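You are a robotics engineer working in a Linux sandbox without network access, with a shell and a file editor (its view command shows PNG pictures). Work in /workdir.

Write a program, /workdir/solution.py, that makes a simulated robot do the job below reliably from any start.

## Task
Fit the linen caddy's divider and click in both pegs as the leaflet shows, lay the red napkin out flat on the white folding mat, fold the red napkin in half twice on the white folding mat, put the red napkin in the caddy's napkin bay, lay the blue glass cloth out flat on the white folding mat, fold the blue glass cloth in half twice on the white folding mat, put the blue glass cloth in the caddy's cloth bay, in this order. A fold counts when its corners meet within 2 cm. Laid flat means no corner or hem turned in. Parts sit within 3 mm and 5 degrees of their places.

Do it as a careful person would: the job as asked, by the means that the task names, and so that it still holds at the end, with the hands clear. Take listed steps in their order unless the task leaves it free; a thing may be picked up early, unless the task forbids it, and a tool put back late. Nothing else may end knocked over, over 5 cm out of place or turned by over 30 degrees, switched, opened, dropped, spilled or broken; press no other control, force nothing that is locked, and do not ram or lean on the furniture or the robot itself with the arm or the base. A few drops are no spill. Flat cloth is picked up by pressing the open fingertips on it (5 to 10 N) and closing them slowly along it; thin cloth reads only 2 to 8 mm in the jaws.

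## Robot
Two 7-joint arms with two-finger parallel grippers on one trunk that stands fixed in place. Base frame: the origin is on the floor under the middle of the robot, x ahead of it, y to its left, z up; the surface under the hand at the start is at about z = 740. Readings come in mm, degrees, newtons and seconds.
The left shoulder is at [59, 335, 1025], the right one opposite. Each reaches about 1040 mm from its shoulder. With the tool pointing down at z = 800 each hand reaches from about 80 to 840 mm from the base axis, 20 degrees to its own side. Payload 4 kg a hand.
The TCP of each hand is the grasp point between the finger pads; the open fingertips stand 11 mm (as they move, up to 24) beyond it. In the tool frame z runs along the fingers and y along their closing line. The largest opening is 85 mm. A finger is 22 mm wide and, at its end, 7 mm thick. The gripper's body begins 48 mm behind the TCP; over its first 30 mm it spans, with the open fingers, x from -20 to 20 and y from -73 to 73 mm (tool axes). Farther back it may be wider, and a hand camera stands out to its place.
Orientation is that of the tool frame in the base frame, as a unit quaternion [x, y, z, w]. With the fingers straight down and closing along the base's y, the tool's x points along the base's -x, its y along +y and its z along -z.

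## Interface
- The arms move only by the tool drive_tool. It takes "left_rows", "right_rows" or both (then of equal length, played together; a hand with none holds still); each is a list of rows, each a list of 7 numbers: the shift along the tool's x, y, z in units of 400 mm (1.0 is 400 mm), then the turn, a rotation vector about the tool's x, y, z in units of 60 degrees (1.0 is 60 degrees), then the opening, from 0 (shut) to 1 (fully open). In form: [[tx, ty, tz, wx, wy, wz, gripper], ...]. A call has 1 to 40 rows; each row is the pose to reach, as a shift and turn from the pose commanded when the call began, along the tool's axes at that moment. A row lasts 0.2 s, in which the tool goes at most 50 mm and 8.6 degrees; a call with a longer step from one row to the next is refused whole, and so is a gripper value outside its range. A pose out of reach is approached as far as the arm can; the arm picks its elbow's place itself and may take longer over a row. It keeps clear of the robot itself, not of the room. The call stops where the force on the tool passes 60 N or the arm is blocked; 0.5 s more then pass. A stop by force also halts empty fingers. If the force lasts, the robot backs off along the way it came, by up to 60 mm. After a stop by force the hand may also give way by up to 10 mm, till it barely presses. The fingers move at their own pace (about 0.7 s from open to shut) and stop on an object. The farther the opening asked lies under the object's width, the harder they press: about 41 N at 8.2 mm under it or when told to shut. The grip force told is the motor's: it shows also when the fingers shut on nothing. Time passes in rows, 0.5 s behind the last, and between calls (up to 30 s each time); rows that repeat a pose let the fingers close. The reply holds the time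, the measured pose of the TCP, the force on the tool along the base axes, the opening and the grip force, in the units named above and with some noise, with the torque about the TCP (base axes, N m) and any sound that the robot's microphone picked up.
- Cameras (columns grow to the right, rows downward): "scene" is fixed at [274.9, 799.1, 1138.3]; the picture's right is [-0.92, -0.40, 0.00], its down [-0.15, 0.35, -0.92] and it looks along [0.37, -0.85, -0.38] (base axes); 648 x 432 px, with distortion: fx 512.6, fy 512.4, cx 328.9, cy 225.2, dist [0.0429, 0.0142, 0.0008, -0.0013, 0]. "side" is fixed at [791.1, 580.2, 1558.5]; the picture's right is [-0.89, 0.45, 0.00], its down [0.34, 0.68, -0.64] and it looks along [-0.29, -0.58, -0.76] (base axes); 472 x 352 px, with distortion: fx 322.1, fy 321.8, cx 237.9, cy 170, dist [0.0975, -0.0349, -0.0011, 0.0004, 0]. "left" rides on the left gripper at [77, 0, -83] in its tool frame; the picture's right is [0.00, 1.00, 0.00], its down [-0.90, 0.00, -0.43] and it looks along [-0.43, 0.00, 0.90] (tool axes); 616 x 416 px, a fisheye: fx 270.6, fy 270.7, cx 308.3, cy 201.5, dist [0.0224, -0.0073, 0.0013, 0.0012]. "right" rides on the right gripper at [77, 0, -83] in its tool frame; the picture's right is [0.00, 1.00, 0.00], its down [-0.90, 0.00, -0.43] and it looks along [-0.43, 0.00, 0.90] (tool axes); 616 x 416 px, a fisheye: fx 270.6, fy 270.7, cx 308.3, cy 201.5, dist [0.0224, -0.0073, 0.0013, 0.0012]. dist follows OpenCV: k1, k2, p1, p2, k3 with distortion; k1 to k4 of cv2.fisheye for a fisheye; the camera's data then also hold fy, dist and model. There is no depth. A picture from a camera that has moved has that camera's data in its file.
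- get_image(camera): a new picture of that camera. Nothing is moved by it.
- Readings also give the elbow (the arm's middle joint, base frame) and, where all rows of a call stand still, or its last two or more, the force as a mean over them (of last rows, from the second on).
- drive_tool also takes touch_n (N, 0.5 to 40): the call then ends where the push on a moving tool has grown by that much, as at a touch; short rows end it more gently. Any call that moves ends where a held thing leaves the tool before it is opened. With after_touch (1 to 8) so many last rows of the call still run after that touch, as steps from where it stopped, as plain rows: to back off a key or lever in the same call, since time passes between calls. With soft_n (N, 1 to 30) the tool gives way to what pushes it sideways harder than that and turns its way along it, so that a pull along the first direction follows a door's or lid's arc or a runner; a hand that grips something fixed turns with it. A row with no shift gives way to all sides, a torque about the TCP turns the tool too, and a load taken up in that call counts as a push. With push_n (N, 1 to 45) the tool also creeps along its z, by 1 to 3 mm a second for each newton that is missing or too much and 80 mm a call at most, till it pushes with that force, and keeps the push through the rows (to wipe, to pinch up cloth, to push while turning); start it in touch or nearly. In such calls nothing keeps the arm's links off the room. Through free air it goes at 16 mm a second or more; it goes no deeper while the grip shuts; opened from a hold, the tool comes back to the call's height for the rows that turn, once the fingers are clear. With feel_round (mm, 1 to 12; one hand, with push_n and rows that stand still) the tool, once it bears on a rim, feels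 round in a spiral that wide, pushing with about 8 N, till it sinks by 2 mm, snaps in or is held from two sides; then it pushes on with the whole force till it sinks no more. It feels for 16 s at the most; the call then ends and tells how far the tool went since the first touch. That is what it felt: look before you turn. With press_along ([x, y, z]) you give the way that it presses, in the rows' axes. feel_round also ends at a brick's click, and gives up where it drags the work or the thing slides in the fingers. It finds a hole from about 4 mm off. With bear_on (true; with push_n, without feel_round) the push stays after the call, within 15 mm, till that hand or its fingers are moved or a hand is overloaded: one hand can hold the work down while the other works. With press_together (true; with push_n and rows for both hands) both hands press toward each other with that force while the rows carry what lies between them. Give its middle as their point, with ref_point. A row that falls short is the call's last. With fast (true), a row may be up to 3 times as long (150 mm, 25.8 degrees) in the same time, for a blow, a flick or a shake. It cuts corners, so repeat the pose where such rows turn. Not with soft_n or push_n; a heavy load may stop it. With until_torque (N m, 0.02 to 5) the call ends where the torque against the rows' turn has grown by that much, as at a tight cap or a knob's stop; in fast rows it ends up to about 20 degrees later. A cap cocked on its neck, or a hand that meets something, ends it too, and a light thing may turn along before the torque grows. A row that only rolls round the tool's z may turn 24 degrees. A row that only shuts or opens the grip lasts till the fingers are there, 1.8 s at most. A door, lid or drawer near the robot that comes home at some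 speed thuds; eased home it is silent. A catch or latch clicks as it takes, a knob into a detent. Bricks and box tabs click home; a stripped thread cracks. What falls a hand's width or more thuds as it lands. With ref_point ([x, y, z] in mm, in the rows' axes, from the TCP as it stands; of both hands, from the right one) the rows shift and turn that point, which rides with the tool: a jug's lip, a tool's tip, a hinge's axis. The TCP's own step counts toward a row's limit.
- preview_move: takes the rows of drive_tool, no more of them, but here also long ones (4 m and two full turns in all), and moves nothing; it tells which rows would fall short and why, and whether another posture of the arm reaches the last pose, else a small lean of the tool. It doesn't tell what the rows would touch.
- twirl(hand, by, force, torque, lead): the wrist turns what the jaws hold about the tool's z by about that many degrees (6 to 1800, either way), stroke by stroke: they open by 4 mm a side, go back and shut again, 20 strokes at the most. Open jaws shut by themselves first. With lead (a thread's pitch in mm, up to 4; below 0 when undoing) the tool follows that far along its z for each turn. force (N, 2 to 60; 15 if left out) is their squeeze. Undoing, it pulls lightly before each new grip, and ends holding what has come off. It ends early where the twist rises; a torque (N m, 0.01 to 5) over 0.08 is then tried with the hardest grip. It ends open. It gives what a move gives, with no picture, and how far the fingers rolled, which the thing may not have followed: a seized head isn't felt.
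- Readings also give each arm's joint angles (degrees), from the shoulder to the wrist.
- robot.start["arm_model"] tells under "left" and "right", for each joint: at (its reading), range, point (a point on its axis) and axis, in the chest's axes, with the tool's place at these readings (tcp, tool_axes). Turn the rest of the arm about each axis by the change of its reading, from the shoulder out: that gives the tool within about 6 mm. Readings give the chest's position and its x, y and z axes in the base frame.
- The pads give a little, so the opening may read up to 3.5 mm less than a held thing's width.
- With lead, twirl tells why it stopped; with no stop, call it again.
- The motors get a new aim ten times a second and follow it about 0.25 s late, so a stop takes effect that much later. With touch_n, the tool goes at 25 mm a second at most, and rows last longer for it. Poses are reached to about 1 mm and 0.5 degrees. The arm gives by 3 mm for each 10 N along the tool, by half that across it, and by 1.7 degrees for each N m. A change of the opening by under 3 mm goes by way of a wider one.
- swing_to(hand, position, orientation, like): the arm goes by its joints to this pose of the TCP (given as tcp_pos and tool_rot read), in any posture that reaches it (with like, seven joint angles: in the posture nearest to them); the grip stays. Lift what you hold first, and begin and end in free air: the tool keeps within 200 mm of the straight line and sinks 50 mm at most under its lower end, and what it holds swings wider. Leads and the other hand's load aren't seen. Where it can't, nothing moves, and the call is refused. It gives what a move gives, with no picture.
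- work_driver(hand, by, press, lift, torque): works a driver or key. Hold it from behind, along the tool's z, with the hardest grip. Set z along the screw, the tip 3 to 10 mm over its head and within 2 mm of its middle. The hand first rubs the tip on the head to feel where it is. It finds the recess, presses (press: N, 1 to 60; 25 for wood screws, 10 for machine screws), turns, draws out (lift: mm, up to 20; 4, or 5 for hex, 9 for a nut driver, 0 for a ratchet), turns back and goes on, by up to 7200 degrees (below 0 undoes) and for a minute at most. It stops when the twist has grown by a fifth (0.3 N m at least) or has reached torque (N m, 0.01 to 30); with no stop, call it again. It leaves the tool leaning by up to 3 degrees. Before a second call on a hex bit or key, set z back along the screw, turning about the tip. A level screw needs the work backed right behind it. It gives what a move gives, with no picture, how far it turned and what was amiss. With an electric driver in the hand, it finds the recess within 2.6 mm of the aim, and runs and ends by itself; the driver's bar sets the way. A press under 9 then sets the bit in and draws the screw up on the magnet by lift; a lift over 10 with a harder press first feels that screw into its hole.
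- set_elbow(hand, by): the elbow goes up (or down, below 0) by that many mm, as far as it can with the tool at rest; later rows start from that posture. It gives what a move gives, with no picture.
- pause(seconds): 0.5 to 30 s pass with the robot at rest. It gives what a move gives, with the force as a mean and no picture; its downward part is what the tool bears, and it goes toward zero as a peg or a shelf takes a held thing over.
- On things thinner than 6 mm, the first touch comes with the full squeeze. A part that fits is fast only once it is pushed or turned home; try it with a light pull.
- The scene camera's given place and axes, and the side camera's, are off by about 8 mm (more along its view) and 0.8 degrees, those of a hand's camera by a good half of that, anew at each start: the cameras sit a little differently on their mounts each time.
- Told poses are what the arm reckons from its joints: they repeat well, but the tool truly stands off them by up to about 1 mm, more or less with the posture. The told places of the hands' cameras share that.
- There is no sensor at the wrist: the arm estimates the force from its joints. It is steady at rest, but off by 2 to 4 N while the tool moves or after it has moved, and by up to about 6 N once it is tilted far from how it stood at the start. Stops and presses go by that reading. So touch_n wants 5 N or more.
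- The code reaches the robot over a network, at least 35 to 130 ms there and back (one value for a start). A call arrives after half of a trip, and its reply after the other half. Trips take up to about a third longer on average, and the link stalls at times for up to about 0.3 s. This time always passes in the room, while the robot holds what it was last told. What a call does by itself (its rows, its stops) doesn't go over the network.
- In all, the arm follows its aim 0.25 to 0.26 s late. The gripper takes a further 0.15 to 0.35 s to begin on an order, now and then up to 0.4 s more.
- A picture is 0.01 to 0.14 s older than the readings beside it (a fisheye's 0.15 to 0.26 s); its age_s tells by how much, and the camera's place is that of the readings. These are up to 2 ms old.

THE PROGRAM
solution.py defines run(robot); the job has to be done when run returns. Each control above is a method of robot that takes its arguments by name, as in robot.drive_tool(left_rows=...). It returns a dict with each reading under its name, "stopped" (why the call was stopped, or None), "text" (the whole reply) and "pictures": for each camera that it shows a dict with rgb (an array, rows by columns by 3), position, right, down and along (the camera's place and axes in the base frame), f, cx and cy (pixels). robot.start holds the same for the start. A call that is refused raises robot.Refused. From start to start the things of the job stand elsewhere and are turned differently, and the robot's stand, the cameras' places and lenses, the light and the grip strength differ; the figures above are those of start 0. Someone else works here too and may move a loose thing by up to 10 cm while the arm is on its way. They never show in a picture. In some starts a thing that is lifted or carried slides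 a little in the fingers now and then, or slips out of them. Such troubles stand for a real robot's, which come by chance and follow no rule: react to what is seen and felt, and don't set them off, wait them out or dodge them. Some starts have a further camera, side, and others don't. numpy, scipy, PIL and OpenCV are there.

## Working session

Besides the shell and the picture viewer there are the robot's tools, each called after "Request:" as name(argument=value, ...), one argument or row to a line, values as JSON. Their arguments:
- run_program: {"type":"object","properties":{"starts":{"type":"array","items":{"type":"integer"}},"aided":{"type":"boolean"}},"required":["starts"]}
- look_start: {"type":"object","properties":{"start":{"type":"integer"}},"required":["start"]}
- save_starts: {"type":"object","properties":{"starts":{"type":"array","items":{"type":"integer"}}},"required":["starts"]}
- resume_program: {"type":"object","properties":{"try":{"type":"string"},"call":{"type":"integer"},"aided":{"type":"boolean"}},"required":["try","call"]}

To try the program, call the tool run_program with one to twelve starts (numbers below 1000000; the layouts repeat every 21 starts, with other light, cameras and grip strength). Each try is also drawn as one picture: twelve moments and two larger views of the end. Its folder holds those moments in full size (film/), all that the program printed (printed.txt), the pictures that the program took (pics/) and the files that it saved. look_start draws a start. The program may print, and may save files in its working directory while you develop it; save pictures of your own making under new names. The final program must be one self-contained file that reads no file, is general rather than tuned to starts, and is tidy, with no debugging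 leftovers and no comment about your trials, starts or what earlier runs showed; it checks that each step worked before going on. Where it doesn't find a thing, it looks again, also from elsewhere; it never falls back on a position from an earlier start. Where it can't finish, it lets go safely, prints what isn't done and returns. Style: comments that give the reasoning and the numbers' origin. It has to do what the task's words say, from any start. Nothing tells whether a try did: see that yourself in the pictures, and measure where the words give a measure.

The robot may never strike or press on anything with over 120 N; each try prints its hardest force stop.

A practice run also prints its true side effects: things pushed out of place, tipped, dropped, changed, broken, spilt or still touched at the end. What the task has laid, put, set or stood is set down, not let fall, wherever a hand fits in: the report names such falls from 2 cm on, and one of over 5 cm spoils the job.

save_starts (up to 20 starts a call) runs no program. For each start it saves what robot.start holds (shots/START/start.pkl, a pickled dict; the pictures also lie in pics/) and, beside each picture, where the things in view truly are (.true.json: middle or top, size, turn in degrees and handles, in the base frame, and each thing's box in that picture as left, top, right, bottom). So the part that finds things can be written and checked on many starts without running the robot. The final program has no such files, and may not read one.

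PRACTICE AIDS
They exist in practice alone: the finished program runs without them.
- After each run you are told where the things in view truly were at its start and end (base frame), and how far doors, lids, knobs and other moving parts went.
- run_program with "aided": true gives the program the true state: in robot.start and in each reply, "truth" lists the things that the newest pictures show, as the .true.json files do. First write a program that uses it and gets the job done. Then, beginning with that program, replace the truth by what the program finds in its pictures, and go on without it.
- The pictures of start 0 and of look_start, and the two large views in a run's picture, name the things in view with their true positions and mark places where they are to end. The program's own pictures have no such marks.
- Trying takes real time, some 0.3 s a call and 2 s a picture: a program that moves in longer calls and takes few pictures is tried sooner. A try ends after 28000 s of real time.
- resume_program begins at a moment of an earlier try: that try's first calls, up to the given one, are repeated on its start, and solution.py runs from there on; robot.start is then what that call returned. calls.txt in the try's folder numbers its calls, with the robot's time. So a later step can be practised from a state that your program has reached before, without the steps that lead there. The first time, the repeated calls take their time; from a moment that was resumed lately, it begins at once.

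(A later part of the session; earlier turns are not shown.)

```bash
cd /workdir; cat src/80_cloth.py dev/devhead.py dev/setup_part.py
```

```text
# ---------------------------------------------------------------- laying flat

def lifting_course(bench, grips, hand):
    """From two pinches straight up, then round and over until the cloth hangs across the mat."""
    tips = {h: anchor(grip) - 4 * grip.inward for h, grip in grips.items()}
    line, middle, grip = tips['left'] - tips['right'], (tips['left'] + tips['right']) / 2, grips[hand]
    swing, square = wrap(bearing(bench.mat_axes[:, 1]) - bearing(line)), unit(np.cross(line, UP))
    # The closing line turns the short way until it is square to the line between the hands.
    ahead, first = 1 if square @ grip.inward > 0 else -1, pinch_station(bench, grip)
    # The hands come up 30 mm closer than they gripped, so that the cloth between them starts slack.
    line = line - 30 * unit(line) * (length(line) > 160)
    return [first._replace(way=ahead * first.way, pitch=ahead * first.pitch),
            Station([at(tips[hand], MAT_TOP + 90)], ahead * grip.inward, 0, 0.19)] + [
        Station([at(middle + moved * (bench.mat - middle) + SIDE[hand] * turn(UP, swung * swing) @ line / 2, MAT_TOP + rise)],
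                turn(UP, swung * swing) @ square, 0, 0.1, 0, 28 * SIDE[hand])
        for moved, swung, rise in ((0.3, 0, 200), (0.7, 0.2, 290), (1, 0.6, 320), (1, 1, 320))]


def laying_course(bench, hand, span, hang, ahead, aside, beyond, splay=45):
    """Lay the hanging cloth down away from the robot, dragging it, until the hands are `ahead` of the mat's middle.

    With `beyond` its hem is first let down past the table's edge, 197 mm before the mat's middle.
    Drawn up over that edge and over the mat's, the trailing tips can't get under the cloth."""
    x, side = bench.mat_axes[:, 0], SIDE[hand]
    if beyond:
        path = (-185, hang + 32), (-222, hang + 15), (-222, hang - 50), (-150, hang - 70), (ahead - 160, 140), (ahead - 85, 60)
    else:
        path = (ahead - hang - 40, hang + 30), (ahead - hang - 22, hang - 5), (ahead - hang + 45, hang - 50), (ahead - 110, 100)
    y = aside + side * span / 2
    # A corner is let go along its diagonal and well pitched, else its tip keeps standing up.
    return [Station([bench.on_mat(along, y, MAT_TOP + rise)], x, 12, 0.1, 0, 28 * side) for along, rise in path] + [
        Station([bench.on_mat(ahead - 45, y, MAT_TOP + 30)], turn(UP, 0.67 * splay * side) @ x, 20, 0.2),
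        release_station(bench.on_mat(ahead, y, MAT_TOP + 4), turn(UP, splay * side) @ x, 20, wipe=10)]


def turns_over(grips):
    """Whether the side that is now on top will lie underneath."""
    line = grips['left'].edge - grips['right'].edge
    return sum(np.cross(grip.inward, line)[2] for grip in grips.values()) > 0


def pair_plans(bench, grips):
    """The ways to share two grips between the hands, as (cost, grips, poses)."""
    for one, other in (grips, grips[::-1]):
        line, taken = one.edge - other.edge, {'left': one, 'right': other}
        # The arms don't cross: the left hand is the left one, or at the cloth's left side the far one.
        if unit(line) @ bench.mat_axes[:, 1] > (-0.4 if unit(line) @ bench.mat_axes[:, 0] > 0 else 0.35):
            cost, poses = plan(bench, {h: lifting_course(bench, taken, h) + laying_course(
                bench, h, min(length(line) + 10, 285), 280, 135, 0, False) for h in HANDS})
            yield cost, taken, poses


def stretch(bench, longest):
    """Move the hands apart until the cloth between them is taut, and return their span.

    Past the `longest` span they hold no hem, and they go back to one that is easy to lay down."""
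    bot, across, zero = bench.bot, bench.mat_axes[:, 1], None
    while True:
        span = length(bot.tips('left') - bot.tips('right')) + 10
        bot.go({h: [(bot.place(h) + SIDE[h] * 5 * across, None, None)] for h in HANDS})
        pull = (bot.force('right') - bot.force('left')) @ across / 2
        # The force reading shifts by a few newtons whenever the arms start to move, so the first step sets its zero.
        zero = pull if zero is None else zero
        print(' %.0f:%.1f(%.1f %.1f)' % (span, pull - zero, bot.opening('left'), bot.opening('right')), end='')  #DEV
        if span > longest or not all(bot.holding(h) for h in HANDS):
            print(in_jaws(bench, HANDS)); snap(bench, 'stretch', ('scene',))  #DEV
            bot.go({h: [(bot.place(h) - SIDE[h] * max(span / 2 - 95, 0) * across, None, None)] for h in HANDS})
            if span > longest:
                return 190
            raise Setback('the cloth slid from the fingers')
        if pull - zero > 3:
            return span - 1.2 * (pull - zero) - 2


def spread(bench, grips, poses, size, odds):
    """Lift the cloth by two pinches, pull it taut between them and lay it out on the mat."""
    bot, x = bench.bot, bench.mat_axes[:, 0]
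    pinch(bench, grips, poses)
    # A clean tip reads 2.4 mm at the most and takes 6 mm from the span; a kinked one takes more.
    held = sum(np.interp(bot.opening(h), (2.2, 3), (6, 16)) for h in HANDS)
    odds = {h: odds[h] if bot.opening(h) < 4.5 else min(odds[h], 0.5) for h in HANDS}
    bot.go({h: poses[h][1:6] for h in HANDS}, step=45, rest=1)
    bot.raise_elbows(HANDS)
    span = stretch(bench, size.max() + 50)
    cloth_probe(bench, 'hanging span %.0f' % span)  #DEV
    misses = np.abs(span + held - size)
    # The cloth is laid toward the mat's right edge, which leaves the fingers room beside the caddy.
    if misses.min() < 28:
        hang = size[1 - misses.argmin()] - held / 2
        ahead, aside = (hang - held / 2) / 2, (span + held) / 2 - 160
    else:
        # The hem below the likelier corner comes to lie near the mat's middle.
        hang, ahead, aside = size.max(), 130, min((odds['right'] - odds['left']) * span / 3, 115 - span / 2)
    for beyond, splay in itertools.product((True, False)[int(misses.min() >= 28):], (45, 0)):
        courses = {h: laying_course(bench, h, span, hang, ahead, aside, beyond, splay) for h in HANDS}
        cost, poses = plan(bench, courses, {h: (facing_of(bot.axes(h), x),) for h in HANDS}, {h: 0 for h in HANDS})
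        print('  lay: held %.0f' % held, misses, 'beyond', beyond, 'cost %.0f' % cost, 'flip', turns_over(grips))  #DEV
        if cost < 300 and bot.reaches(poses):
            break
    else:
        raise Setback('the arms would not reach')
    bot.go({h: poses[h][:1 + beyond] for h in HANDS}, step=35, rest=3)
    bot.go({h: poses[h][1 + beyond:] for h in HANDS}, step=30)
    heads = [(bot.tips(h), 0.95 if misses.min() < 12 else odds[h]) for h in HANDS]
    cloth_probe(bench, 'down ' + in_jaws(bench, HANDS))  #DEV
    release(bench, {h: course[-1].way for h, course in courses.items()}, wipe=10)
    return heads, x


def corner_odds(outline, trail):
    """The outline's vertices with the chance that each is a corner of the cloth.

    A crease meets a hem at 90 degrees or more, so a sharper vertex is a corner unless a pinch made
    it. What trails last behind the hands hung lowest, and that is always a corner."""
    vertices, odds = outline.vertices(), []
    for vertex in vertices:
        chance = np.interp(vertex.angle, (95, 115, 150), (0.8, 0.3, 0.05))
        if trail is not None:
            heads, way = trail
            if vertex.point @ way < (outline.rim @ way).min() + 12:
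                chance = max(chance, np.interp(vertex.angle, (110, 150), (0.95, 0.5)))
            for head, was in heads:
                if length((vertex.point - head)[:2]) < 45:
                    chance = was * np.interp(vertex.angle, (115, 150), (1, 0.5))
        odds.append(chance)
    return vertices, odds


def promising_pairs(outline, size, trail):
    """Pairs of vertices for the two hands, as (promise, vertices, their odds of being corners)."""
    pairs = []
    for (a, p), (b, q) in itertools.combinations(zip(*corner_odds(outline, trail)), 2):
        apart = length(a.point - b.point)
        if apart < 105:
            continue
        match = np.interp(min(np.abs(apart + 4 - size)), (14, 35), (1, 0))
        straight = min(outline.waviness(a.index, b.index), outline.waviness(b.index, a.index)) < 16
        # Two neighbouring corners end the search. A corner and a point of its hem bring a neighbour to light.
        neighbours = 0 if apart > size.max() + 20 else 0.35 + 0.4 * match + 0.25 * match * straight
        ending = max(p * q, 0.5 * match * max(p, q)) * neighbours
        opening = max(p, q) * (0.2 + 0.2 * straight + 0.1 * min(apart / 200, 1)) * (apart < size.max() + 20)
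        # Taking the same two points again would change little.
        again = trail is not None and all(any(length((v.point - head)[:2]) < 50 for head, _ in trail[0]) for v in (a, b))
        pairs.append(((ending + (1 - ending) * opening) * (0.25 if again else 1), (a, b), (p, q)))
    return pairs


def vertex_grip(bench, vertex, chance, veer):
    """A fold springs out of the narrow pinch that suits a corner."""
    width = np.interp(chance, (0.5, 0.8, 0.9), (52, 42, P['tipW']))
    return edge_grip(bench, vertex.point, turn(UP, veer) @ vertex.inward, width, 9, width * np.radians(3))


def drag_by_an_edge(bench, outline, trail, missed):
    """Drag the cloth over the mat by its likeliest corner."""
    options = []
    for vertex, chance in zip(*corner_odds(outline, trail)):
        for hand, veer in itertools.product(HANDS, (0, -30, 30)):
            grip = vertex_grip(bench, vertex, chance, veer)
            cost, poses = plan(bench, {hand: [pinch_station(bench, grip)]})
            cost += 0.1 * abs(veer) + 25 * (hand == 'left') + 40 * (1 - chance)
            options.append((cost + 30 * sum(length(vertex.point - point) < 25 for point in missed), {hand: grip}, poses, chance))
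    _, grips, poses, chance = first_in_reach(bench, options)
    mark(bench, 'drag', list(grips.values()), [chance])  #DEV
    missed += [grip.edge for grip in grips.values()]
    pinch(bench, grips, poses)
    head, way = drag(bench, *grips)
    return [(head, chance)], way


def sides(outline, corners):
    """Like promising_pairs(), for a cloth that lies nearly flat."""
    vertices = []
    for corner in corners:
        inward = unit(corners.mean(0) - corner)
        near = outline.rim[length(np.cross(outline.rim - corner, inward)) < 11]
        vertices.append(Vertex(0, corner + ((near - corner) @ inward).min() * inward, inward, 90))
    return [(0.9, (vertices[k - 1], vertices[k]), (0.95, 0.95)) for k in range(4)]


def spread_once(bench, outline, size, pairs, trail, missed):
    """The most promising move that the arms can make. Returns where the hands let go, and their way.

    `missed` lists the points that were gripped since the cloth last changed its shape."""
    best = -np.inf, None
    pairs = [(promise * 0.6 ** sum(length(v.point - point) < 25 for v in pair for point in missed), pair, odds)
             for promise, pair, odds in pairs if length((outline.middle - bench.mat)[:2]) < 200]
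    for promise, pair, odds in sorted(pairs, key=lambda pair: -pair[0])[:6]:
        for veers in [(0, 0)] + list(itertools.product((25, -25), repeat=2)):
            if promise - 0.1 * any(veers) <= max(best[0], 0.12):
                break
            grips = [vertex_grip(bench, *choice) for choice in zip(pair, odds, veers)]
            for cost, taken, poses in pair_plans(bench, grips):
                # A pinch turns a tip under. Only if the cloth is turned over does it come to the top, to be smoothed out.
                merit = promise * (1 if turns_over(taken) else 1 - 0.4 * promise ** 2) - 0.1 * any(veers) - max(cost - 45, 0) / 200
                if cost < 130 and merit > best[0]:
                    best = merit, (taken, poses, size, dict(zip(HANDS, odds if taken['left'] is grips[0] else odds[::-1])))
                    best_cost = cost  #DEV
    if best[1] is None:
        return drag_by_an_edge(bench, outline, trail, missed)
    mark(bench, 'pair %.2f cost %.0f' % (best[0], best_cost), list(best[1][0].values()), list(best[1][3].values()))  #DEV
    missed += [grip.edge for grip in best[1][0].values()]
    # How the cloth is laid down is settled once it hangs.
    if not hover(bench, best[1][0], {h: poses[:6] for h, poses in best[1][1].items()}):
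        raise Setback('the arms would not reach')
    return spread(bench, *best[1])


def flatness(outline, size):
    """None unless the cloth lies open; else its corners, how far short of each it ends, and whether its hems lie well."""
    if outline.area < 0.85 * size.prod():
        return None
    corners, gaps = outline.corners()
    ends = [outline.nearest(corner) for corner in corners]
    waves = max(outline.waviness(ends[k - 1], ends[k]) for k in range(4))
    sides = length(corners - np.roll(corners, 1, 0))
    short = min((np.tile(wanted, 2) - sides for wanted in (size, size[::-1])), key=lambda short: np.abs(short).sum()).max()
    print('  flat? gaps', gaps, 'waves %.0f short %.0f area %.2f' % (waves, short, outline.area / size.prod()))  #DEV
    if gaps.max() > 45 or waves > 35 or short > 45:
        return None
    # A hem that is turned in takes 20 mm or more from the outline, and a blunt corner some of that too.
    return corners, gaps, max(waves - 4, short) < 16 + max(gaps.max() - 10, 0) and outline.area > 0.955 * size.prod()


def square_up(bench, colour, corners):
    """The two nudges that do most to draw a flat cloth into a rectangle on the mat; none if it is one."""
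    local = ((corners - bench.mat) @ bench.mat_axes)[:, :2]
    quarters = np.sign(local - local.mean(0))
    half = min((TAUT_SIDES[colour][::order] / 2 for order in (1, -1)), key=lambda half: np.abs(local - local.mean(0) - quarters * half).sum())
    # Around the cloth, 17 mm of mat are wanted for the outer finger of a pinch.
    play = np.maximum(MAT_HALF - half - 17, 0) + 2
    shifts = np.c_[np.clip(local.mean(0), -play, play) + quarters * half - local, np.zeros(4)] @ bench.mat_axes.T
    print('  square_up', shifts[:, :2].round().astype(int).tolist())  #DEV
    if length(shifts).max() < 9:
        return []
    # Limp cloth follows a pull, whereas a push only wrinkles it.
    outward = unit(corners - corners.mean(0))
    need = 0.5 * length(shifts) + (shifts * outward).sum(1)
    return [(at(corners[k] - 45 * outward[k], MAT_TOP), shifts[k]) for k in np.argsort(-need)[:2]]


def lay_flat(bench, colour, around):
    """Returns the flat cloth's outline."""
    size, trail, missed, smoothed, squared, last = CLOTH_SIDES[colour], None, [], 0, 0, None
    for _ in range(ROUNDS):
        outline = see_cloth(bench, colour, around)
        if last is not None and np.percentile(length(outline.rim[::5, None] - last.rim).min(1), 90) > 22:
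            missed = []
        around, last = outline.middle, outline
        corners, gaps, even = flatness(outline, size) or (None, None, False)
        defects(bench, corners, gaps)  #DEV
        if bench.bot.state['time_s'] > P['until'] + (corners is not None) * 80: break  #DEV
        try:
            if corners is not None:
< truncated lines 257-319 >
...s:
        st=pickle.load(open('/workdir/shots/%d/start.pkl'%s,'rb')); c0=st['pictures'][h]; R=Rotation.from_quat(st[h+'_tool_rot']).as_matrix()
        _mounts[s,h]=(R.T@(np.array(c0['position'])-st[h+'_tcp_pos']),R.T@camera_axes(c0),st[h+'_opening'])
    t,M,g=_mounts[s,h]; R=Rotation.from_matrix(camera_axes(c)@np.linalg.inv(M)).as_matrix(); return c['position']-R@t,R,g
def probe(bench,what,tag=''):
    b=bench.bot
    if 'truth' not in b.state: return
    n={'red':'red marker peg','blue':'blue marker peg','divider':'caddy divider'}[what]
    b.picture('scene'); t=truth(b,n); c=truth(b,'linen caddy')
    print('   TRUTH',tag,what,t and (t['centre'],t['yaw'],t['tilt']),'caddy',c and (c['centre'][:2],c['yaw']))
def log(*a,end='\n'):
    global _logf
    if _logf is None: _logf=open('log.txt','w')
    _logf.write(' '.join(str(x) for x in a)+end); _logf.flush()
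print=log
_NAMES={'red':'red napkin','blue':'blue glass cloth'}
_n=[0]; _last={}
def cloth_truth(bench):
    t=truth(bench.bot,_NAMES[bench.colour]) if 'truth' in bench.bot.state else None
    return t
def spreads(c):
    d=lambda i,j:int(np.linalg.norm(c[i]-c[j]))
    return [d(0,1),d(1,2),d(2,3),d(3,0),d(0,2),d(1,3)]
def cloth_probe(bench,tag):
    t=cloth_truth(bench)
    if t:
        c=np.array(t['own_corners']); print('  TRUTH',tag,'t=%.0f'%bench.bot.state['time_s'],(c-at(bench.mat,742)).astype(int).tolist(),'open',t['lies_open'],'top',int(t['top_z'])-742,'d',spreads(c))
def sketch(bench,colour,cam,outline,target):
    _n[0]+=1; bench.colour=colour
    v=TopView(cam,target,260,744,1.0); im=np.ascontiguousarray(v.rgb[::-1,::-1,::-1])
    px=lambda p:(int(round(519-(p[1]-v.origin[1]))),int(round(519-(p[0]-v.origin[0]))))
    t=cloth_truth(bench)
    if outline is not None:
        for p in outline.rim[::3]: cv2.circle(im,px(p),0,(0,255,0),-1)
    if t:
        for k,p in enumerate(t['own_corners']): cv2.circle(im,px(p),4,(0,255,255),1); cv2.putText(im,'%d:%d'%(k,p[2]-742),(px(p)[0]+5,px(p)[1]),0,0.5,(0,0,0),1)
    cv2.putText(im,'%d t%.0f %s'%(_n[0],bench.bot.state['time_s'],t and t['lies_open']),(5,25),0,0.8,(255,0,255),2)
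    _last.update(im=im,px=px,name='look%02d.jpg'%_n[0]); cv2.imwrite(_last['name'],im)
    pickle.dump(dict(colour=colour,rim=outline and outline.rim,truth=t,mat=bench.mat,cam={k:x for k,x in cam.items() if k not in ('red','blue','white','grey','light')},tint=bench.eyes.tint[cam['hand']],target=target),open('look%02d.pkl'%_n[0],'wb'))
    print('LOOK',_n[0],colour,outline and 'area %.2f box %s whole %s'%(outline.area/CLOTH_SIDES[colour].prod(),length(outline.box-np.roll(outline.box,1,0))[:2],outline.whole)); cloth_probe(bench,'')
def mark(bench,tag,grips,odds):
    t=cloth_truth(bench); near=[]
    for g in grips:
        cv2.arrowedLine(_last['im'],_last['px'](g.edge-g.outside*g.inward),_last['px'](g.edge+(g.width-g.outside)*g.inward),(255,0,255),2)
        if t: d=length((np.array(t['own_corners'])-g.edge)[:,:2]); o=np.array(t['own_corners'])[d.argmin()]-g.edge; near.append(('c%d'%d.argmin(),int(o@g.inward),int(o@np.cross(UP,g.inward)),'z%d'%(o[2]+g.edge[2]-742)))
    cv2.putText(_last['im'],tag,(5,510),0,0.7,(255,0,255),2); cv2.imwrite(_last['name'],_last['im'])
    print(' MOVE',tag,np.round(odds,2).tolist(),near)
def checkpoint(bench,tag):
    api=bench.bot.api; ov=bench.overview; al=bench.eyes.album; st=bench.bot.state
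    bench.bot.api=None; bench.overview=[]; bench.eyes.album={h:[None]*8 for h in HANDS}; bench.bot.state={k:v for k,v in st.items() if k!='pictures'}
    d={k:v for k,v in bench.__dict__.items() if k not in ('bot','eyes','caddy')}
    pickle.dump(dict(empty=bench.bot.empty,bench=d,caddy=bench.caddy.__dict__,error=bench.eyes.error,tint=bench.eyes.tint,arm_model=st['arm_model']),open('bench.pkl','wb'))
    bench.bot.api=api; bench.overview=ov; bench.eyes.album=al; bench.bot.state=st
    print('CHECKPOINT',tag,'t',st['time_s'],'real %.0f'%(time.time()-_t0),'cpu %.0f'%time.process_time())
_t0=time.time()
def restored(robot,folder):
    d=pickle.load(open('/workdir/runs/%s/bench.pkl'%folder,'rb')); robot.start.setdefault('arm_model',d['arm_model']); robot.start.setdefault('pictures',{})
    bench=Bench(robot); bench.__dict__.update(d['bench']); bench.caddy=Caddy.__new__(Caddy); bench.caddy.__dict__.update(d['caddy'])
    bench.bot.empty=d.get('empty',bench.bot.empty); bench.eyes.error,bench.eyes.tint=d['error'],d['tint']; bench.eyes.album={h:[None]*8 for h in HANDS}
    return bench
def own(bench): return np.array(cloth_truth(bench)['own_corners'])
def joints(bench,tag=''): print('   q',tag,{h[0]:np.round(bench.bot.state[h+'_joint angles']).astype(int).tolist() for h in HANDS})
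def in_jaws(bench,hands):
    t=cloth_truth(bench); out=''
    if t:
        for h in hands:
            d=(np.array(t['own_corners'])-bench.bot.tips(h))@bench.bot.axes(h); o=np.argsort(length(d))
            for k in [o[0]]+[j for j in o[1:] if length(d[j])<45]: out+=' %s:c%d%s'%(h[0],k,(d[k]*[1,1,-1]).round().astype(int).tolist())
    return out
def START():
    import re
    m=re.search(r'start(\d+)',os.getcwd()); return int(m.group(1)) if m else -1
P=dict(short=2,drag_x=-30,until=260,tipW=32,wider=9,press=12,stow='spine',spineW=46,iron=1.5,ironF=8,beyond=True,first=(50,38,2.2),second=[(50,42,4)],level1=8,level2=12,fsmooth=True)
def defects(bench,corners,gaps):
    t=cloth_truth(bench)
    if t is None or corners is None: return
    out=''
    for k,c in enumerate(np.array(t['own_corners'])):
        j=length((corners-c)[:,:2]).argmin(); u=unit(corners.mean(0)-corners[j]); d=c-corners[j]; m=corners[j]-bench.mat
        out+=' c%d%s%s(in %.0f side %.0f z %.0f gap %.0f)'%(k,'NF'[int(m[0]>0)],'RL'[int(m[1]>0)],d@u,d@np.cross(UP,u),c[2]-742,gaps[j])
    print('  DEFECTS',out,'d',spreads(np.array(t['own_corners']))[:4],'open',t['lies_open'])
def jaw_pictures(bench,hands,tag):
    if 'truth' not in bench.bot.state: return
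    for h in hands:
        cam=bench.eyes.look(h); _n.append(0); b=bench.bot
        d=(own(bench)-b.tips(h))@b.axes(h)*[1,1,-1]
        pickle.dump(dict(cam={k:x for k,x in cam.items() if k not in ('red','blue','white','grey','light')},tint=bench.eyes.tint[h],colour=bench.colour,d=d,o=b.opening(h),tag=tag),open('jaw%02d.pkl'%len(_n),'wb'))
def close_up(bench,point,tag):
    if 'truth' not in bench.bot.state: return
    h='left' if point[1]>bench.mat[1] else 'right'
    try:
        bench.alone(h); cam=bench.eyes.view(h,point,190)
    except Setback: return
    pickle.dump(dict(cam={k:x for k,x in cam.items() if k not in ('red','blue','white','grey','light')},tint=bench.eyes.tint[h],colour=bench.colour,corners=own(bench),point=point),open('close_%s.pkl'%tag,'wb'))
ROUNDS=14
MASKS=[]
def report(bench,tag,outline):
    t=cloth_truth(bench); c,g=outline.corners(); out='%s t=%.0f sides %s'%(tag,bench.bot.state['time_s'],length(c-np.roll(c,1,0)).round().astype(int).tolist())
    if t:
        T=np.array(t['own_corners']); D=length((T[:,None]-T)[...,:2]); Z=(T[:,2]-742).astype(int).tolist()
        if tag=='ONCE':
            pr=min(([(0,1),(3,2)],[(0,3),(1,2)]),key=lambda pr:sum(D[p] for p in pr)); out+=' ERR %s'%[(p,(T[p[1]]-T[p[0]]).round().astype(int).tolist()) for p in pr]
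        else: out+=' SPREAD xy %.0f 3d %.0f %s'%(D.max(),length(T[:,None]-T).max(),(T-T.mean(0))[:,:2].round().astype(int).tolist())
        out+=' z %s top %d'%(Z,t['top_z']-742)
    if tag=='STOWED': L=bench.caddy.local(outline.rim)-bench.caddy.local(bench.caddy.bay(bench.colour)); out+=' in bay %s %s'%(L.min(0)[:2].round(),L.max(0)[:2].round())
    print(out); checkpoint(bench,tag)
P.update(short=2,first=(20,40,2.2),second=[(20,41,3.6),(22,42,3.6)],level1=5,level2=9,stow='hem',stowW=42,stowalong=22,stowdrop=4.5)
_L={}
def layers(bench,grips,way):
    """note which corners a fold moves"""
    t=cloth_truth(bench)
    if not t: return
    c=own(bench); order=np.argsort(c@way)
    if t['lies_open']>0.7:
        _L.clear(); _L['first']=way; _L['pairs']={}
        for h,g in grips.items():
            top=min(order[:2],key=lambda k:length(c[k]-g.edge)); side=np.cross(UP,way); side=side*np.sign(side@(c[top]-c.mean(0)))
            _L['pairs'][h]=(top,max(order[2:],key=lambda k:c[k]@side),side)
    elif 'pairs' in _L:
        _L['second']=way; a,b=sorted(_L['pairs'].values(),key=lambda p:-p[2]@way); _L['stack']=[a[1],a[0],b[0],b[1]]
def report(bench,tag,outline):
    t=cloth_truth(bench); c,g=outline.corners(); out='%s t=%.0f sides %s'%(tag,bench.bot.state['time_s'],length(c-np.roll(c,1,0)).round().astype(int).tolist())
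    if t and 'pairs' in _L:
        T=np.array(t['own_corners']); D=length((T[:,None]-T)[...,:2]); Z=(T[:,2]-742).astype(int)
        if tag=='ONCE':
            for h,(a,b,side) in sorted(_L['pairs'].items()): d=T[a]-T[b]; out+=' %s(ahead %.0f in %.0f z %d/%d)'%(h[0],d@_L['first'],-d@side,Z[a],Z[b])
        elif 'stack' in _L:
            S=_L['stack']; out+=' SPREAD xy %.0f 3d %.0f'%(D.max(),length(T[:,None]-T).max())
            ax=np.array([_L['second'],_L['first']]) if tag=='TWICE' else np.eye(3)[:2]
            out+=' L2-4 %s z %s'%(((T[S[1:]]-T[S[0]])@ax.T).round().astype(int).tolist(),Z[S].tolist())
        out+=' top %d'%(t['top_z']-742)
    if tag=='STOWED': L=bench.caddy.local(outline.rim)-bench.caddy.local(bench.caddy.bay(bench.colour)); out+=' in bay %s %s'%(L.min(0)[:2].round(),L.max(0)[:2].round())
    print(out); checkpoint(bench,tag)
def cs(bench, tag):
    if not cloth_truth(bench): return
    T = own(bench) - at(bench.mat, 742); print(' ', tag, 't%.0f' % bench.bot.state['time_s'], T.round().astype(int).tolist(), 'top', int(cloth_truth(bench)['top_z'] - 742), 'd', spreads(T), 'open', cloth_truth(bench)['lies_open'])
def snap(bench, tag, cams=('scene', 'side')):
    for c in cams:
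        try: cv2.imwrite('snap%02d_%s_%s.png' % (len(_n), tag, c), bench.bot.picture(c)['rgb'][..., ::-1])
        except Exception as e: pass
    _n.append(0)
def own_or_none(bench): return own(bench) if cloth_truth(bench) else None
def moved(bench, before, shifts):
    if before is not None: print('   nudged', [s[:2].round().astype(int).tolist() for s in shifts], '->', (own(bench) - before).round().astype(int).tolist())
def felt(bench, asked, heights):
    T = own_or_none(bench); out = ''
    for h, (point, inwards) in asked.items():
        out += ' | %s %.1f F%.0f' % (h[0], heights[h], bench.bot.force(h)[2])
        if T is not None and len(inwards): out += ' %s' % [int(min((point - c) @ n for n in inwards)) for c in T if length((c - point)[:2]) < 90]
    print('   felt', out)
P.update(nudgeF=5)
ROUNDS=30
P.update(first=(20,40,10,2.2),second=[(22,41,7,3.3),(18,42,8,3.6)],stand1=23,stand2=17,level1=6,level2=9,press=12,press2=15,trial=1,peels=1,closed=1,until=330)
P.update(cap=500)
def caddy_probe(bench):
    c=truth(bench.bot,'linen caddy')
    if c:
        print('   caddy seen', (bench.caddy.middle+0*bench.caddy.y)[:2].round(1), '%.1f'%bearing(bench.caddy.x), 'true', c['centre'][:2], c['yaw'], bench.pegged)
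DROPS=[]
def dev_drop(bench,hand,what):
    for d in DROPS:
        if d[0]==what:
            DROPS.remove(d); b=bench.bot; print('DEV DROP',d)
            b.move(hand,b.place(hand)+np.array(d[1],float), turn(UP,d[2])@b.axes(hand)); b.drive({hand:[(b.place(hand)+[k*8,0,k*3],b.axes(hand),40) for k in range(5)]}); b.pause(1)
            raise Setback('it slid from the fingers')
def own_or_none(bench): return own(bench) if getattr(bench,'colour',None) and cloth_truth(bench) else None

def dev_drop(bench,hand,what):
    for d in DROPS:
        if d[0]==what:
            DROPS.remove(d); b=bench.bot; print('DEV DROP',d)
            p=b.place(hand)+np.array(d[1],float); R=b.arm[hand].eased([p],turn([0,1,0],d[3] if len(d)>3 else 0)@turn(UP,d[2])@b.axes(hand))
            b.move(hand,p,R); b.drive({hand:[(b.place(hand)+[-k*8,0,k*3],b.axes(hand),40) for k in range(5)]}); b.pause(1)
            raise Setback('it slid from the fingers')
def stack(bench, tag):
    t=cloth_truth(bench)
    if not t or 'pairs' not in _L: return
    T=np.array(t['own_corners']); Z=(T[:,2]-742).astype(int); out='   %s t%.0f'%(tag,bench.bot.state['time_s'])
    if 'stack' not in _L:
        for h,(a,b,side) in sorted(_L['pairs'].items()): d=T[a]-T[b]; out+=' %s(ahead %.0f in %.0f z %d/%d)'%(h[0],d@_L['first'],-d@side,Z[a],Z[b])
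    else:
        S=_L['stack']; ax=np.array([_L['second'],_L['first']])
        out+=' SPREAD 3d %.0f L2-4 %s z %s'%(length(T[:,None]-T).max(),((T[S[1:]]-T[S[0]])@ax.T).round().astype(int).tolist(),Z[S].tolist())
    print(out)
def close_up(bench,point,tag):
    if 'truth' not in bench.bot.state: return
    h='left' if point[1]>bench.mat[1]+50 else 'right'
    try:
        bench.alone(h); cam=bench.eyes.view(h,at(point,744),150)
    except Setback: return
    pickle.dump(dict(cam={k:x for k,x in cam.items() if k not in ('red','blue','white','grey','light')},tint=bench.eyes.tint[h],colour=bench.colour,corners=own(bench),point=point,L=dict(_L)),open('close_%s%d.pkl'%(tag,bench.bot.state['time_s']),'wb'))
P.update(first=((32,32),(17,17),4),second=((32,40),(16,30),0),give=8,pitch=20,level1=5,level2=8,prefer=30,aligns=2,closeups=True,press2=12)
P.update(first=((32,32),(17,17),(3,3)),second=((32,40),(17,30),(-4,0)),aligns=3,drawF=5,stowW=38,closeups=False)
def layers(bench,grips,way):
    """note which corners a fold moves"""
    t=cloth_truth(bench)
    if not t: return
    c=own(bench); order=np.argsort(c@way)
    if t['lies_open']>0.7:
        _L.clear(); _L['first']=way; _L['pairs']={}
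        for h,g in grips.items():
            top=min(order[:2],key=lambda k:length(c[k]-g.edge)); side=np.cross(UP,way); side=side*np.sign(side@(c[top]-c.mean(0)))
            _L['pairs'][h]=(top,max(order[2:],key=lambda k:c[k]@side),side)
    elif 'pairs' in _L:
        _L['second']=way; a,b=sorted(_L['pairs'].values(),key=lambda p:-p[2]@way); _L['stack']=[a[1],a[0],b[0],b[1]]
import traceback
def setup(robot):
    bench=Bench(robot); bench.survey(); bot=bench.bot
    allt={x['name']:x for x in list(robot.start['truth'])+list(bench.bot.state['truth'])}
    t=allt.get('parts holder') or allt['caddy divider']; c=np.array(t['centre']); a=heading(t['yaw'])
    if t['name']!='parts holder': c=c-[17,0,0]
    bench.holder=[(c-75*a,c+75*a,35,HOLDER_TOP),(c+[17,0,0]-94*a,c+[17,0,0]+94*a,12,804)]
    for n,x in allt.items():
        if 'peg' in n:
            p=np.array(x['centre'])
            if np.all(np.abs(p-bench.mat)[:2]<205):
                h='left' if p[1]>bench.mat[1] else 'right'; bench.alone(h)
                place,axes=bot.arm[h].easy(at(p,748),0,TIP)
                bot.travel({h:(place+45*UP,axes,60)}); bot.go({h:[(place,axes,60),(place,axes,0)]},rest=3)
                try: bot.travel({h:(*bot.arm[h].easy(np.array([bench.mat[0]-80,bench.mat[1]+480 if h=='left' else -720,790]),0,TIP),None)})
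                except Setback: pass
                bot.go({h:[(None,None,60)]},rest=1); bot.move(h,bot.place(h)+80*UP)
            else: MASKS.append(p)
    return bench
```

```bash
cd /workdir; sed -n 248,285p src/80_cloth.py; cat src/78_touch.py; sed -n 1,70p src/40_find.py
```

```text
        outline = see_cloth(bench, colour, around)
        if last is not None and np.percentile(length(outline.rim[::5, None] - last.rim).min(1), 90) > 22:
            missed = []
        around, last = outline.middle, outline
        corners, gaps, even = flatness(outline, size) or (None, None, False)
        defects(bench, corners, gaps)  #DEV
        if bench.bot.state['time_s'] > P['until'] + (corners is not None) * 80: break  #DEV
        try:
            if corners is not None:
                # A tip that is turned in falls 12 mm or more short of its corner, one that stands up about 9.
                blunt = gaps > (-1, 7, 11)[min(smoothed, 2)]
                pulls = square_up(bench, colour, corners)
                # Beside the caddy, a finger needs room to get round the corner.
                local = ((corners - bench.mat) @ bench.mat_axes)[:, :2]
                on_mat = np.all(np.abs(local) < MAT_HALF + 3) and local[:, 1].max() < MAT_HALF[1] - 8
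                if blunt.any() and smoothed < 3 and (on_mat or squared >= 3):
                    outward = unit(corners - corners.mean(0))
                    smooth(bench, [(corners[k] - max(62, 2 * gaps[k] + 10) * outward[k], outward[k]) for k in np.flatnonzero(blunt)])
                    smoothed += 1
                    continue
                # A cloth that covers too little has a hem or a pleat turned in, which no nudge draws out.
                curable = (smoothed < 3 or not blunt.any()) and outline.area > 0.93 * size.prod()
                if pulls and (squared < 3 and curable or squared < 5 and not on_mat):
                    nudge(bench, pulls, bench.mat_axes[:, 0], 8.5)
                    squared += 1
                    continue
                if even and on_mat and gaps.max() < 11:
                    return outline
            pairs = promising_pairs(outline, size, trail) if corners is None else sides(outline, corners)
            trail = spread_once(bench, outline, size, pairs, trail, missed)
            around, smoothed, squared = bench.mat, 0, 0
        except Setback as trouble:
            print('Laying out the %s cloth: %s.' % (colour, trouble))
            if any(bench.bot.tips(h)[2] > CADDY_RIM + 30 and bench.bot.asked[h] == 0 for h in HANDS):
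                trail, around = None, bench.mat
            smoothed, squared = smoothed + 1, squared + 1
            put_down(bench)
    raise Setback("the %s cloth won't lie flat" % colour)


# ---------------------------------------------------------------- fingertip work

FACE = grid(np.arange(-11, 12, 2), np.arange(-7, 8, 2), TIP)  # the end of the shut fingers, in the tool frame


def share_out(bench, regions, way):
    """Who works on each region (a list of points) with shut fingertips, and with which tool axes.

    Returns turns, each {hand: (index of the region, axes)}. Two hands work at once where they can."""
    def best(shares):
        cost, poses = min((plan(bench, {h: [Station(regions[k], closing, 0, 0.6, 2, 0, 0.02)] for h, k in shares.items()}, room=50)
                           for closing in (way, np.cross(UP, way))), key=lambda option: option[0])
        return cost, poses and {h: (k, poses[h][0][1]) for h, k in shares.items()}

    singles = [min((best({h: k}) for h in HANDS), key=lambda option: option[0]) for k in range(len(regions))]
    print('   share', [round(c) for c, _ in singles])  #DEV
    if max(cost for cost, _ in singles) > 150:
        raise Unreached('no fingertip gets there')
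    options = [(sum(cost for cost, _ in singles) + 25, [turn for _, turn in singles])]
    if len(regions) == 2 and length(np.array(regions[0])[:, None] - regions[1]).min() > 170:
        for order in itertools.permutations(range(2)):
            if (regions[order[0]][0] - regions[order[1]][0])[1] > -60:
                cost, together = best(dict(zip(HANDS, order)))
                options.append((cost, [together]))
    return min(options, key=lambda option: option[0])[1]


def touching(point, axes):
    """The TCP's place at which the shut fingertips stand on a point. Leaning, they touch with one edge."""
    face = FACE @ axes.T
    return point - at(face[face[:, 2] < face[:, 2].min() + LAYER / 2].mean(0), face[:, 2].min())


def approach(bench, poses):
    """Bring shut fingertips 28 mm over where they will touch, above any standing tip. A hand without work is parked."""
    bot = bench.bot
    above = {h: (place + 28 * UP, axes, 0) for h, (place, axes) in poses.items()}
    if all(length(bot.place(h) - above[h][0]) < 110 and np.abs(bot.axes(h) - above[h][1]).max() < 0.1 for h in above):
        bot.go({h: [(at(bot.place(h), above[h][0][2]), None, 0), above[h]] for h in above}, step=32)
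    else:
        bot.travel({h: above.get(h) or bot.parked(h) for h in HANDS}, level=860, rest=1)


def lift_off(bench, hands):
    """The first millimetres go slowly: they take off the push, and with it the arm's sideways strain."""
    bot = bench.bot
    bot.drive({h: [(bot.place(h) + rise * UP, bot.axes(h), 0) for rise in (2, 4, 12, 28)] for h in hands})


def nudge(bench, shifts, way, force):
    """Press a fingertip on the cloth at each point and slide it by its shift.

    The pads grip cloth better than the mat does, and the mat better than cloth, so only the top layer follows."""
    bot = bench.bot
    for turn in share_out(bench, [[point, point + shift] for point, shift in shifts], way):
        poses = {h: (touching(shifts[k][0], axes), axes) for h, (k, axes) in turn.items()}
        approach(bench, poses)
        count = min(2 + int(max(length(shifts[k][1]) for k, _ in turn.values()) / 4), 30)
        before = own_or_none(bench)  #DEV
        bot.drive({h: [(poses[h][0] + rise * UP + share * shifts[k][1], axes, 0)
                       for rise, share in [(16, 0)] + [(7, share) for share in np.r_[[0] * 4, np.linspace(0, 1, count), 1]]]
                   for h, (k, axes) in turn.items()}, push_n=force)
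        print('   nudge end', [(h[0], 'z%.1f' % (bot.place(h) - poses[h][0])[2], bot.force(h).round().tolist()) for h in turn])  #DEV
        lift_off(bench, turn)
        moved(bench, before, [shifts[k][1] for k, _ in turn.values()])  #DEV


# ---------------------------------------------------------------- finding rigid things
# A pose is (x, y, z, yaw, pitch, roll). All sizes were measured on the things themselves.

MAT_TOP = TABLE + 2
MAT_HALF = np.array([172.0, 175.0])
CADDY_FLOOR, CADDY_RIM = TABLE + 4, TABLE + 40
SOCKET_ALONG, SOCKET_ASIDE = 100.0, 110.7  # from the middle of the divider's slot
BAY_ALONG, BAY_HALF = 98.0, 92.0
HOLDER_TOP = TABLE + 14
DIVIDER_OUTLINE = [(-94, -25), (94, -25), (94, 11), (30, 25), (-30, 25), (-94, 11)]
PEG_CIRCLES = np.array([(14, 11), (9, 11), (-6, 9), (-14, 4)], float)  # height and radius: cap, body, stem
ON_HOLDER = [(HOLDER_TOP + 25, 0, 0)]
# Dropped, the divider lies flat or stands, either of them with an end on a wall, or it leans on a wall with its side.
ANY_LIE = [(MAT_TOP + 2, 0, 90), (CADDY_RIM + 2, 0, 90), (TABLE + 25, (-13, 13), 90), (TABLE + 22, 0, (45, 135)),
           (MAT_TOP + 25, 0, 0), (CADDY_RIM + 25, 0, 0), (CADDY_RIM + 11, (-15, 15), 0)]
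PEG_LYING = 82.0  # on the rims of its cap and body a peg lies 8 degrees off level


def pose_axes(poses):
    return Rotation.from_euler('ZYX', np.asarray(poses)[..., 3:], degrees=True).as_matrix()


def slab(outline, thickness, spacing):
    """A flat shape in its x-z plane, as a function from eye points to its silhouette and outward ways."""
    corners = np.insert(np.array(outline, float), 1, 0, axis=1)
    edges = np.roll(corners, -1, 0) - corners
    counts = np.ceil(np.linalg.norm(edges, axis=1) / spacing).astype(int)
    points = np.concatenate([c + e * (np.arange(n)[:, None] + 0.5) / n for c, e, n in zip(corners, edges, counts)])
    along = np.repeat(unit(edges), counts, 0)
    normal = np.array([0.0, 1.0, 0.0])

    def silhouette(eyes):
        outward = unit(np.cross(along, eyes[:, None] - points)) * -np.sign(eyes[:, None, 1:2])
        return points + np.sign(outward[..., 1:2]) * normal * thickness / 2, outward
    return silhouette


def peg_silhouette(eyes):
    """Like a slab's function: the peg's outermost point for each of 20 ways across the line of sight."""
    side = unit(np.cross(eyes, UP + 1e-6))[:, None]
    angles = (np.arange(20)[:, None] + 0.5) * np.pi / 10
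    outward = np.cos(angles) * side + np.sin(angles) * np.cross(unit(eyes)[:, None], side)
    level = outward * [1, 1, 0]
    circle = PEG_CIRCLES[(np.stack([outward[..., 2], np.linalg.norm(level, axis=2)], -1) @ PEG_CIRCLES.T).argmax(2)]
    return circle[..., :1] * UP + circle[..., 1:] * unit(level), outward


MAT_SHAPE = slab(MAT_HALF * [(-1, -1), (1, -1), (1, 1), (-1, 1)], 0, 30)
DIVIDER_SHAPE = slab(DIVIDER_OUTLINE, 4, 12)


def contrast(shape, pictures, colour, poses, gap):
    """For each pose, how much more of a colour lies `gap` mm inside the silhouette than outside it."""
    poses = np.atleast_2d(poses)
    axes, steps = pose_axes(poses), []
    for cam in pictures:
        points, outward = shape(np.einsum('hij,hi->hj', axes, cam['position'] - poses[:, :3]))
        inner, outer = (shown(cam, colour, poses[:, None, :3] + (points + s * outward) @ axes.transpose(0, 2, 1))
                        for s in (-gap, gap))
        steps.append(inner - outer)
    steps = np.concatenate(steps, 1)
    # A silhouette that is mostly hidden or out of view must not pass as a good one.
    return np.nansum(steps, 1) / np.maximum(np.isfinite(steps).sum(1), 0.7 * steps.shape[1] / len(pictures) ** 0.5)


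def fitted(shape, pictures, colour, seeds, spread, keep=1):
    """The pose of best contrast and that contrast, by an ever narrower random search from the best seeds."""
    seeds, rng, fits = np.array(seeds, float), np.random.default_rng(0), []
```

```bash
cd /workdir/runs; grep -v "CHECKPOINT\|LOOK\|^   q \|ways\|share\|elbow\| draw " 075_start3137/log.txt | cut -c1-200 | head -50; ls 075_start3137 | head -50 | tr '\n' ' '; grep -n -i "force" 075_start3137/calls.txt | head
```

```text
empty {'left': 0.0, 'right': 0.0}
mount left [ 0.2  5.1 -4.7 -0.  -0.1  0. ]
mount right [  3.8  -1.2 -10.4   0.2   0.2  -0.2]
mat [496.4 -83.9 742.    0.2   0.   90. ] 0.72
sockets 0.39 [435.6 313.5 780. ] [634.  314.2 780. ] 2
  TRUTH  t=42 [[24, -427, 1], [64, -490, -1], [146, -480, -1], [80, -406, -1]] open 0.23 top 79 d [74, 82, 99, 59, 133, 85]
 MOVE drag [0.95] [('c1', 7, 7, 'z-1')]
  pinched [('r', 'W32', 'lean0', 2.3)]  r:c1[-5, 3, -7]
  TRUTH  t=71 [[68, -9, 1], [85, -214, -1], [33, 29, 1], [42, 146, 1]] open 0.48 top 34 d [205, 249, 117, 158, 52, 363]
 MOVE pair 0.72 cost 16 [0.3, 0.95] [('c2', 82, 28, 'z1'), ('c1', 16, 6, 'z-1')]
  pinched [('l', 'W52', 'lean0', 3.2), ('r', 'W32', 'lean0', 2.8)]  l:c2[-28, -33, -15] r:c1[-11, 0, 3]
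 213:0.0(3.2 2.8) 223:1.3(3.2 2.8) 233:0.6(3.2 2.8) 243:0.6(3.2 2.8) 253:1.6(3.2 2.8) 263:2.3(3.2 2.8) 272:3.3(3.2 2.8)  TRUTH hanging span 266 t=94 [[-53, 93, 301], [0, -127, 333], [1, -13, 94], [-7,
  lay: held 29 [32.3  7.7] beyond True cost 9 flip True
  TRUTH down  l:c0[-17, 77, -5] r:c1[-11, 0, 3] t=102 [[50, 79, 30], [124, -137, 11], [-123, -36, 1], [-14, 186, 29]] open 0.72 top 30 d [230, 267, 249, 125, 211, 353]
  TRUTH  t=111 [[43, 54, 9], [126, -133, 10], [-122, -36, 1], [-1, 186, 28]] open 0.75 top 28 d [205, 267, 255, 140, 189, 345]
 MOVE pair 0.92 cost 51 [0.95, 0.95] [('c3', 14, -2, 'z28'), ('c2', -2, -1, 'z1')]
  pinched [('l', 'W32', 'lean0', 5.5), ('r', 'W32', 'lean-3', 2.1)]  l:c3[-2, -2, 23] r:c2[-2, 0, -1]
 211:0.0(5.3 2.1) 222:0.2(5.3 2.1) 231:0.9(5.3 2.1) 241:2.4(5.3 2.1) 250:4.4(5.3 2.1)  TRUTH hanging span 243 t=136 [[0, 123, 44], [18, -100, 48], [0, -126, 322], [0, 135, 344]] open 0.08 top 344 d [2
  lay: held 22 [ 1.5 38.5] beyond True cost 11 flip True
  TRUTH down  l:c3[-5, -3, 23] r:c2[-2, -1, 0] t=145 [[-154, 105, 8], [-151, -158, 1], [137, -152, 9], [137, 102, 29]] open 0.98 top 29 d [264, 289, 255, 292, 389, 390]
  TRUTH  t=154 [[-142, 107, 1], [-133, -152, 1], [174, -143, 3], [164, 133, 2]] open 0.98 top 11 d [260, 308, 277, 308, 404, 413]
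  TRUTH  t=158 [[-142, 107, 1], [-133, -152, 1], [174, -143, 3], [164, 133, 2]] open 0.98 top 11 d [260, 308, 277, 308, 404, 413]
 MOVE pair 0.95 cost 26 [0.95, 0.95] [('c0', -1, -3, 'z1'), ('c1', -4, 0, 'z1')]
Laying out the blue cloth: stopped in row 2 (left hand): the force on the tool passed its limit at 60 N (the readings are from after the stop); the commanded pose is now the measured one.
  TRUTH  t=178 [[-141, 107, 3], [-133, -152, 1], [175, -143, 3], [165, 131, 2]] open 0.98 top 11 d [260, 309, 275, 307, 404, 412]
 MOVE pair 0.40 cost 12 [0.95, 0.5] [('c0', 0, -1, 'z3'), ('c2', -118, 98, 'z3')]
Laying out the blue cloth: stopped in row 2 (left hand): the force on the tool passed its limit at 60 N (the readings are from after the stop); the commanded pose is now the measured one.
  TRUTH  t=195 [[-141, 107, 1], [-133, -152, 1], [175, -143, 3], [165, 131, 2]] open 0.98 top 11 d [260, 309, 275, 307, 404, 412]
 MOVE pair 0.23 cost 20 [0.17, 0.95] [('c0', 8, -55, 'z1'), ('c1', -4, 0, 'z1')]
Laying out the blue cloth: the fingers caught on something hard.
  TRUTH  t=220 [[-148, 100, 0], [-125, -135, 1], [172, -145, 3], [164, 129, 2]] open 0.97 top 15 d [237, 298, 275, 314, 404, 392]
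 MOVE pair 0.19 cost 22 [0.95, 0.38] [('c0', -5, 0, 'z0'), ('c2', 32, 93, 'z3')]
Laying out the blue cloth: stopped in row 3 (left hand): the force on the tool passed its limit at 73 N (the readings are from after the stop); the commanded pose is now the measured one.
  TRUTH  t=239 [[-148, 100, 1], [-125, -135, 1], [172, -145, 3], [164, 129, 2]] open 0.97 top 15 d [237, 298, 275, 314, 404, 392]
 MOVE pair 0.18 cost 22 [0.12, 0.5] [('c0', 15, -66, 'z1'), ('c2', -46, -9, 'z3')]
Laying out the blue cloth: the fingers caught on something hard.
  TRUTH  t=271 [[-167, 114, 0], [-125, -136, 1], [159, -142, 2], [140, 130, 2]] open 0.96 top 15 d [254, 285, 273, 308, 415, 376]
 MOVE pair 0.95 cost 23 [0.95, 0.95] [('c0', -11, 4, 'z0'), ('c1', 3, 6, 'z1')]
Laying out the blue cloth: stopped in row 3 (left hand): the force on the tool passed its limit at 68 N (the readings are from after the stop); the commanded pose is now the measured one.
  TRUTH  t=291 [[-167, 114, 0], [-125, -137, 1], [159, -142, 2], [140, 130, 2]] open 0.96 top 15 d [255, 285, 273, 308, 415, 377]
 MOVE pair 0.37 cost 10 [0.95, 0.21] [('c0', -10, 3, 'z0'), ('c1', 142, 65, 'z1')]
Laying out the blue cloth: stopped in row 3 (left hand): the force on the tool passed its limit at 68 N (the readings are from after the stop); the commanded pose is now the measured one.
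  TRUTH  t=310 [[-167, 114, 2], [-125, -137, 1], [159, -142, 2], [140, 130, 2]] open 0.96 top 15 d [255, 285, 273, 308, 415, 377]
 MOVE pair 0.22 cost 14 [0.4, 0.95] [('c1', 149, 67, 'z1'), ('c2', -4, 2, 'z2')]
SHORT [('left hand out of reach, approached as far as the arm can', "row 1 (row 1: the arm can't take that pose from this posture; short by 0.0 mm and 3.0 degrees)")] {'l': [41, 57, -12, 67, 9, 53, 29
Laying out the blue cloth: a pose is out of reach.
  TRUTH  t=343 [[-179, 111, 5], [-125, -138, 1], [154, -137, 8], [128, 128, 2]] open 0.93 top 16 d [255, 280, 267, 308, 416, 368]
SETBACK the blue cloth won't lie flat
calls.txt film film.png log.txt look01.jpg look01.pkl look02.jpg look02.pkl look03.jpg look03.pkl look04.jpg look04.pkl look05.jpg look05.pkl look06.jpg look06.pkl look07.jpg look07.pkl look08.jpg look08.pkl look09.jpg look09.pkl look10.jpg look10.pkl look11.jpg look11.pkl look12.jpg look12.pkl look13.jpg look13.pkl pics printed.txt solution.py 
```

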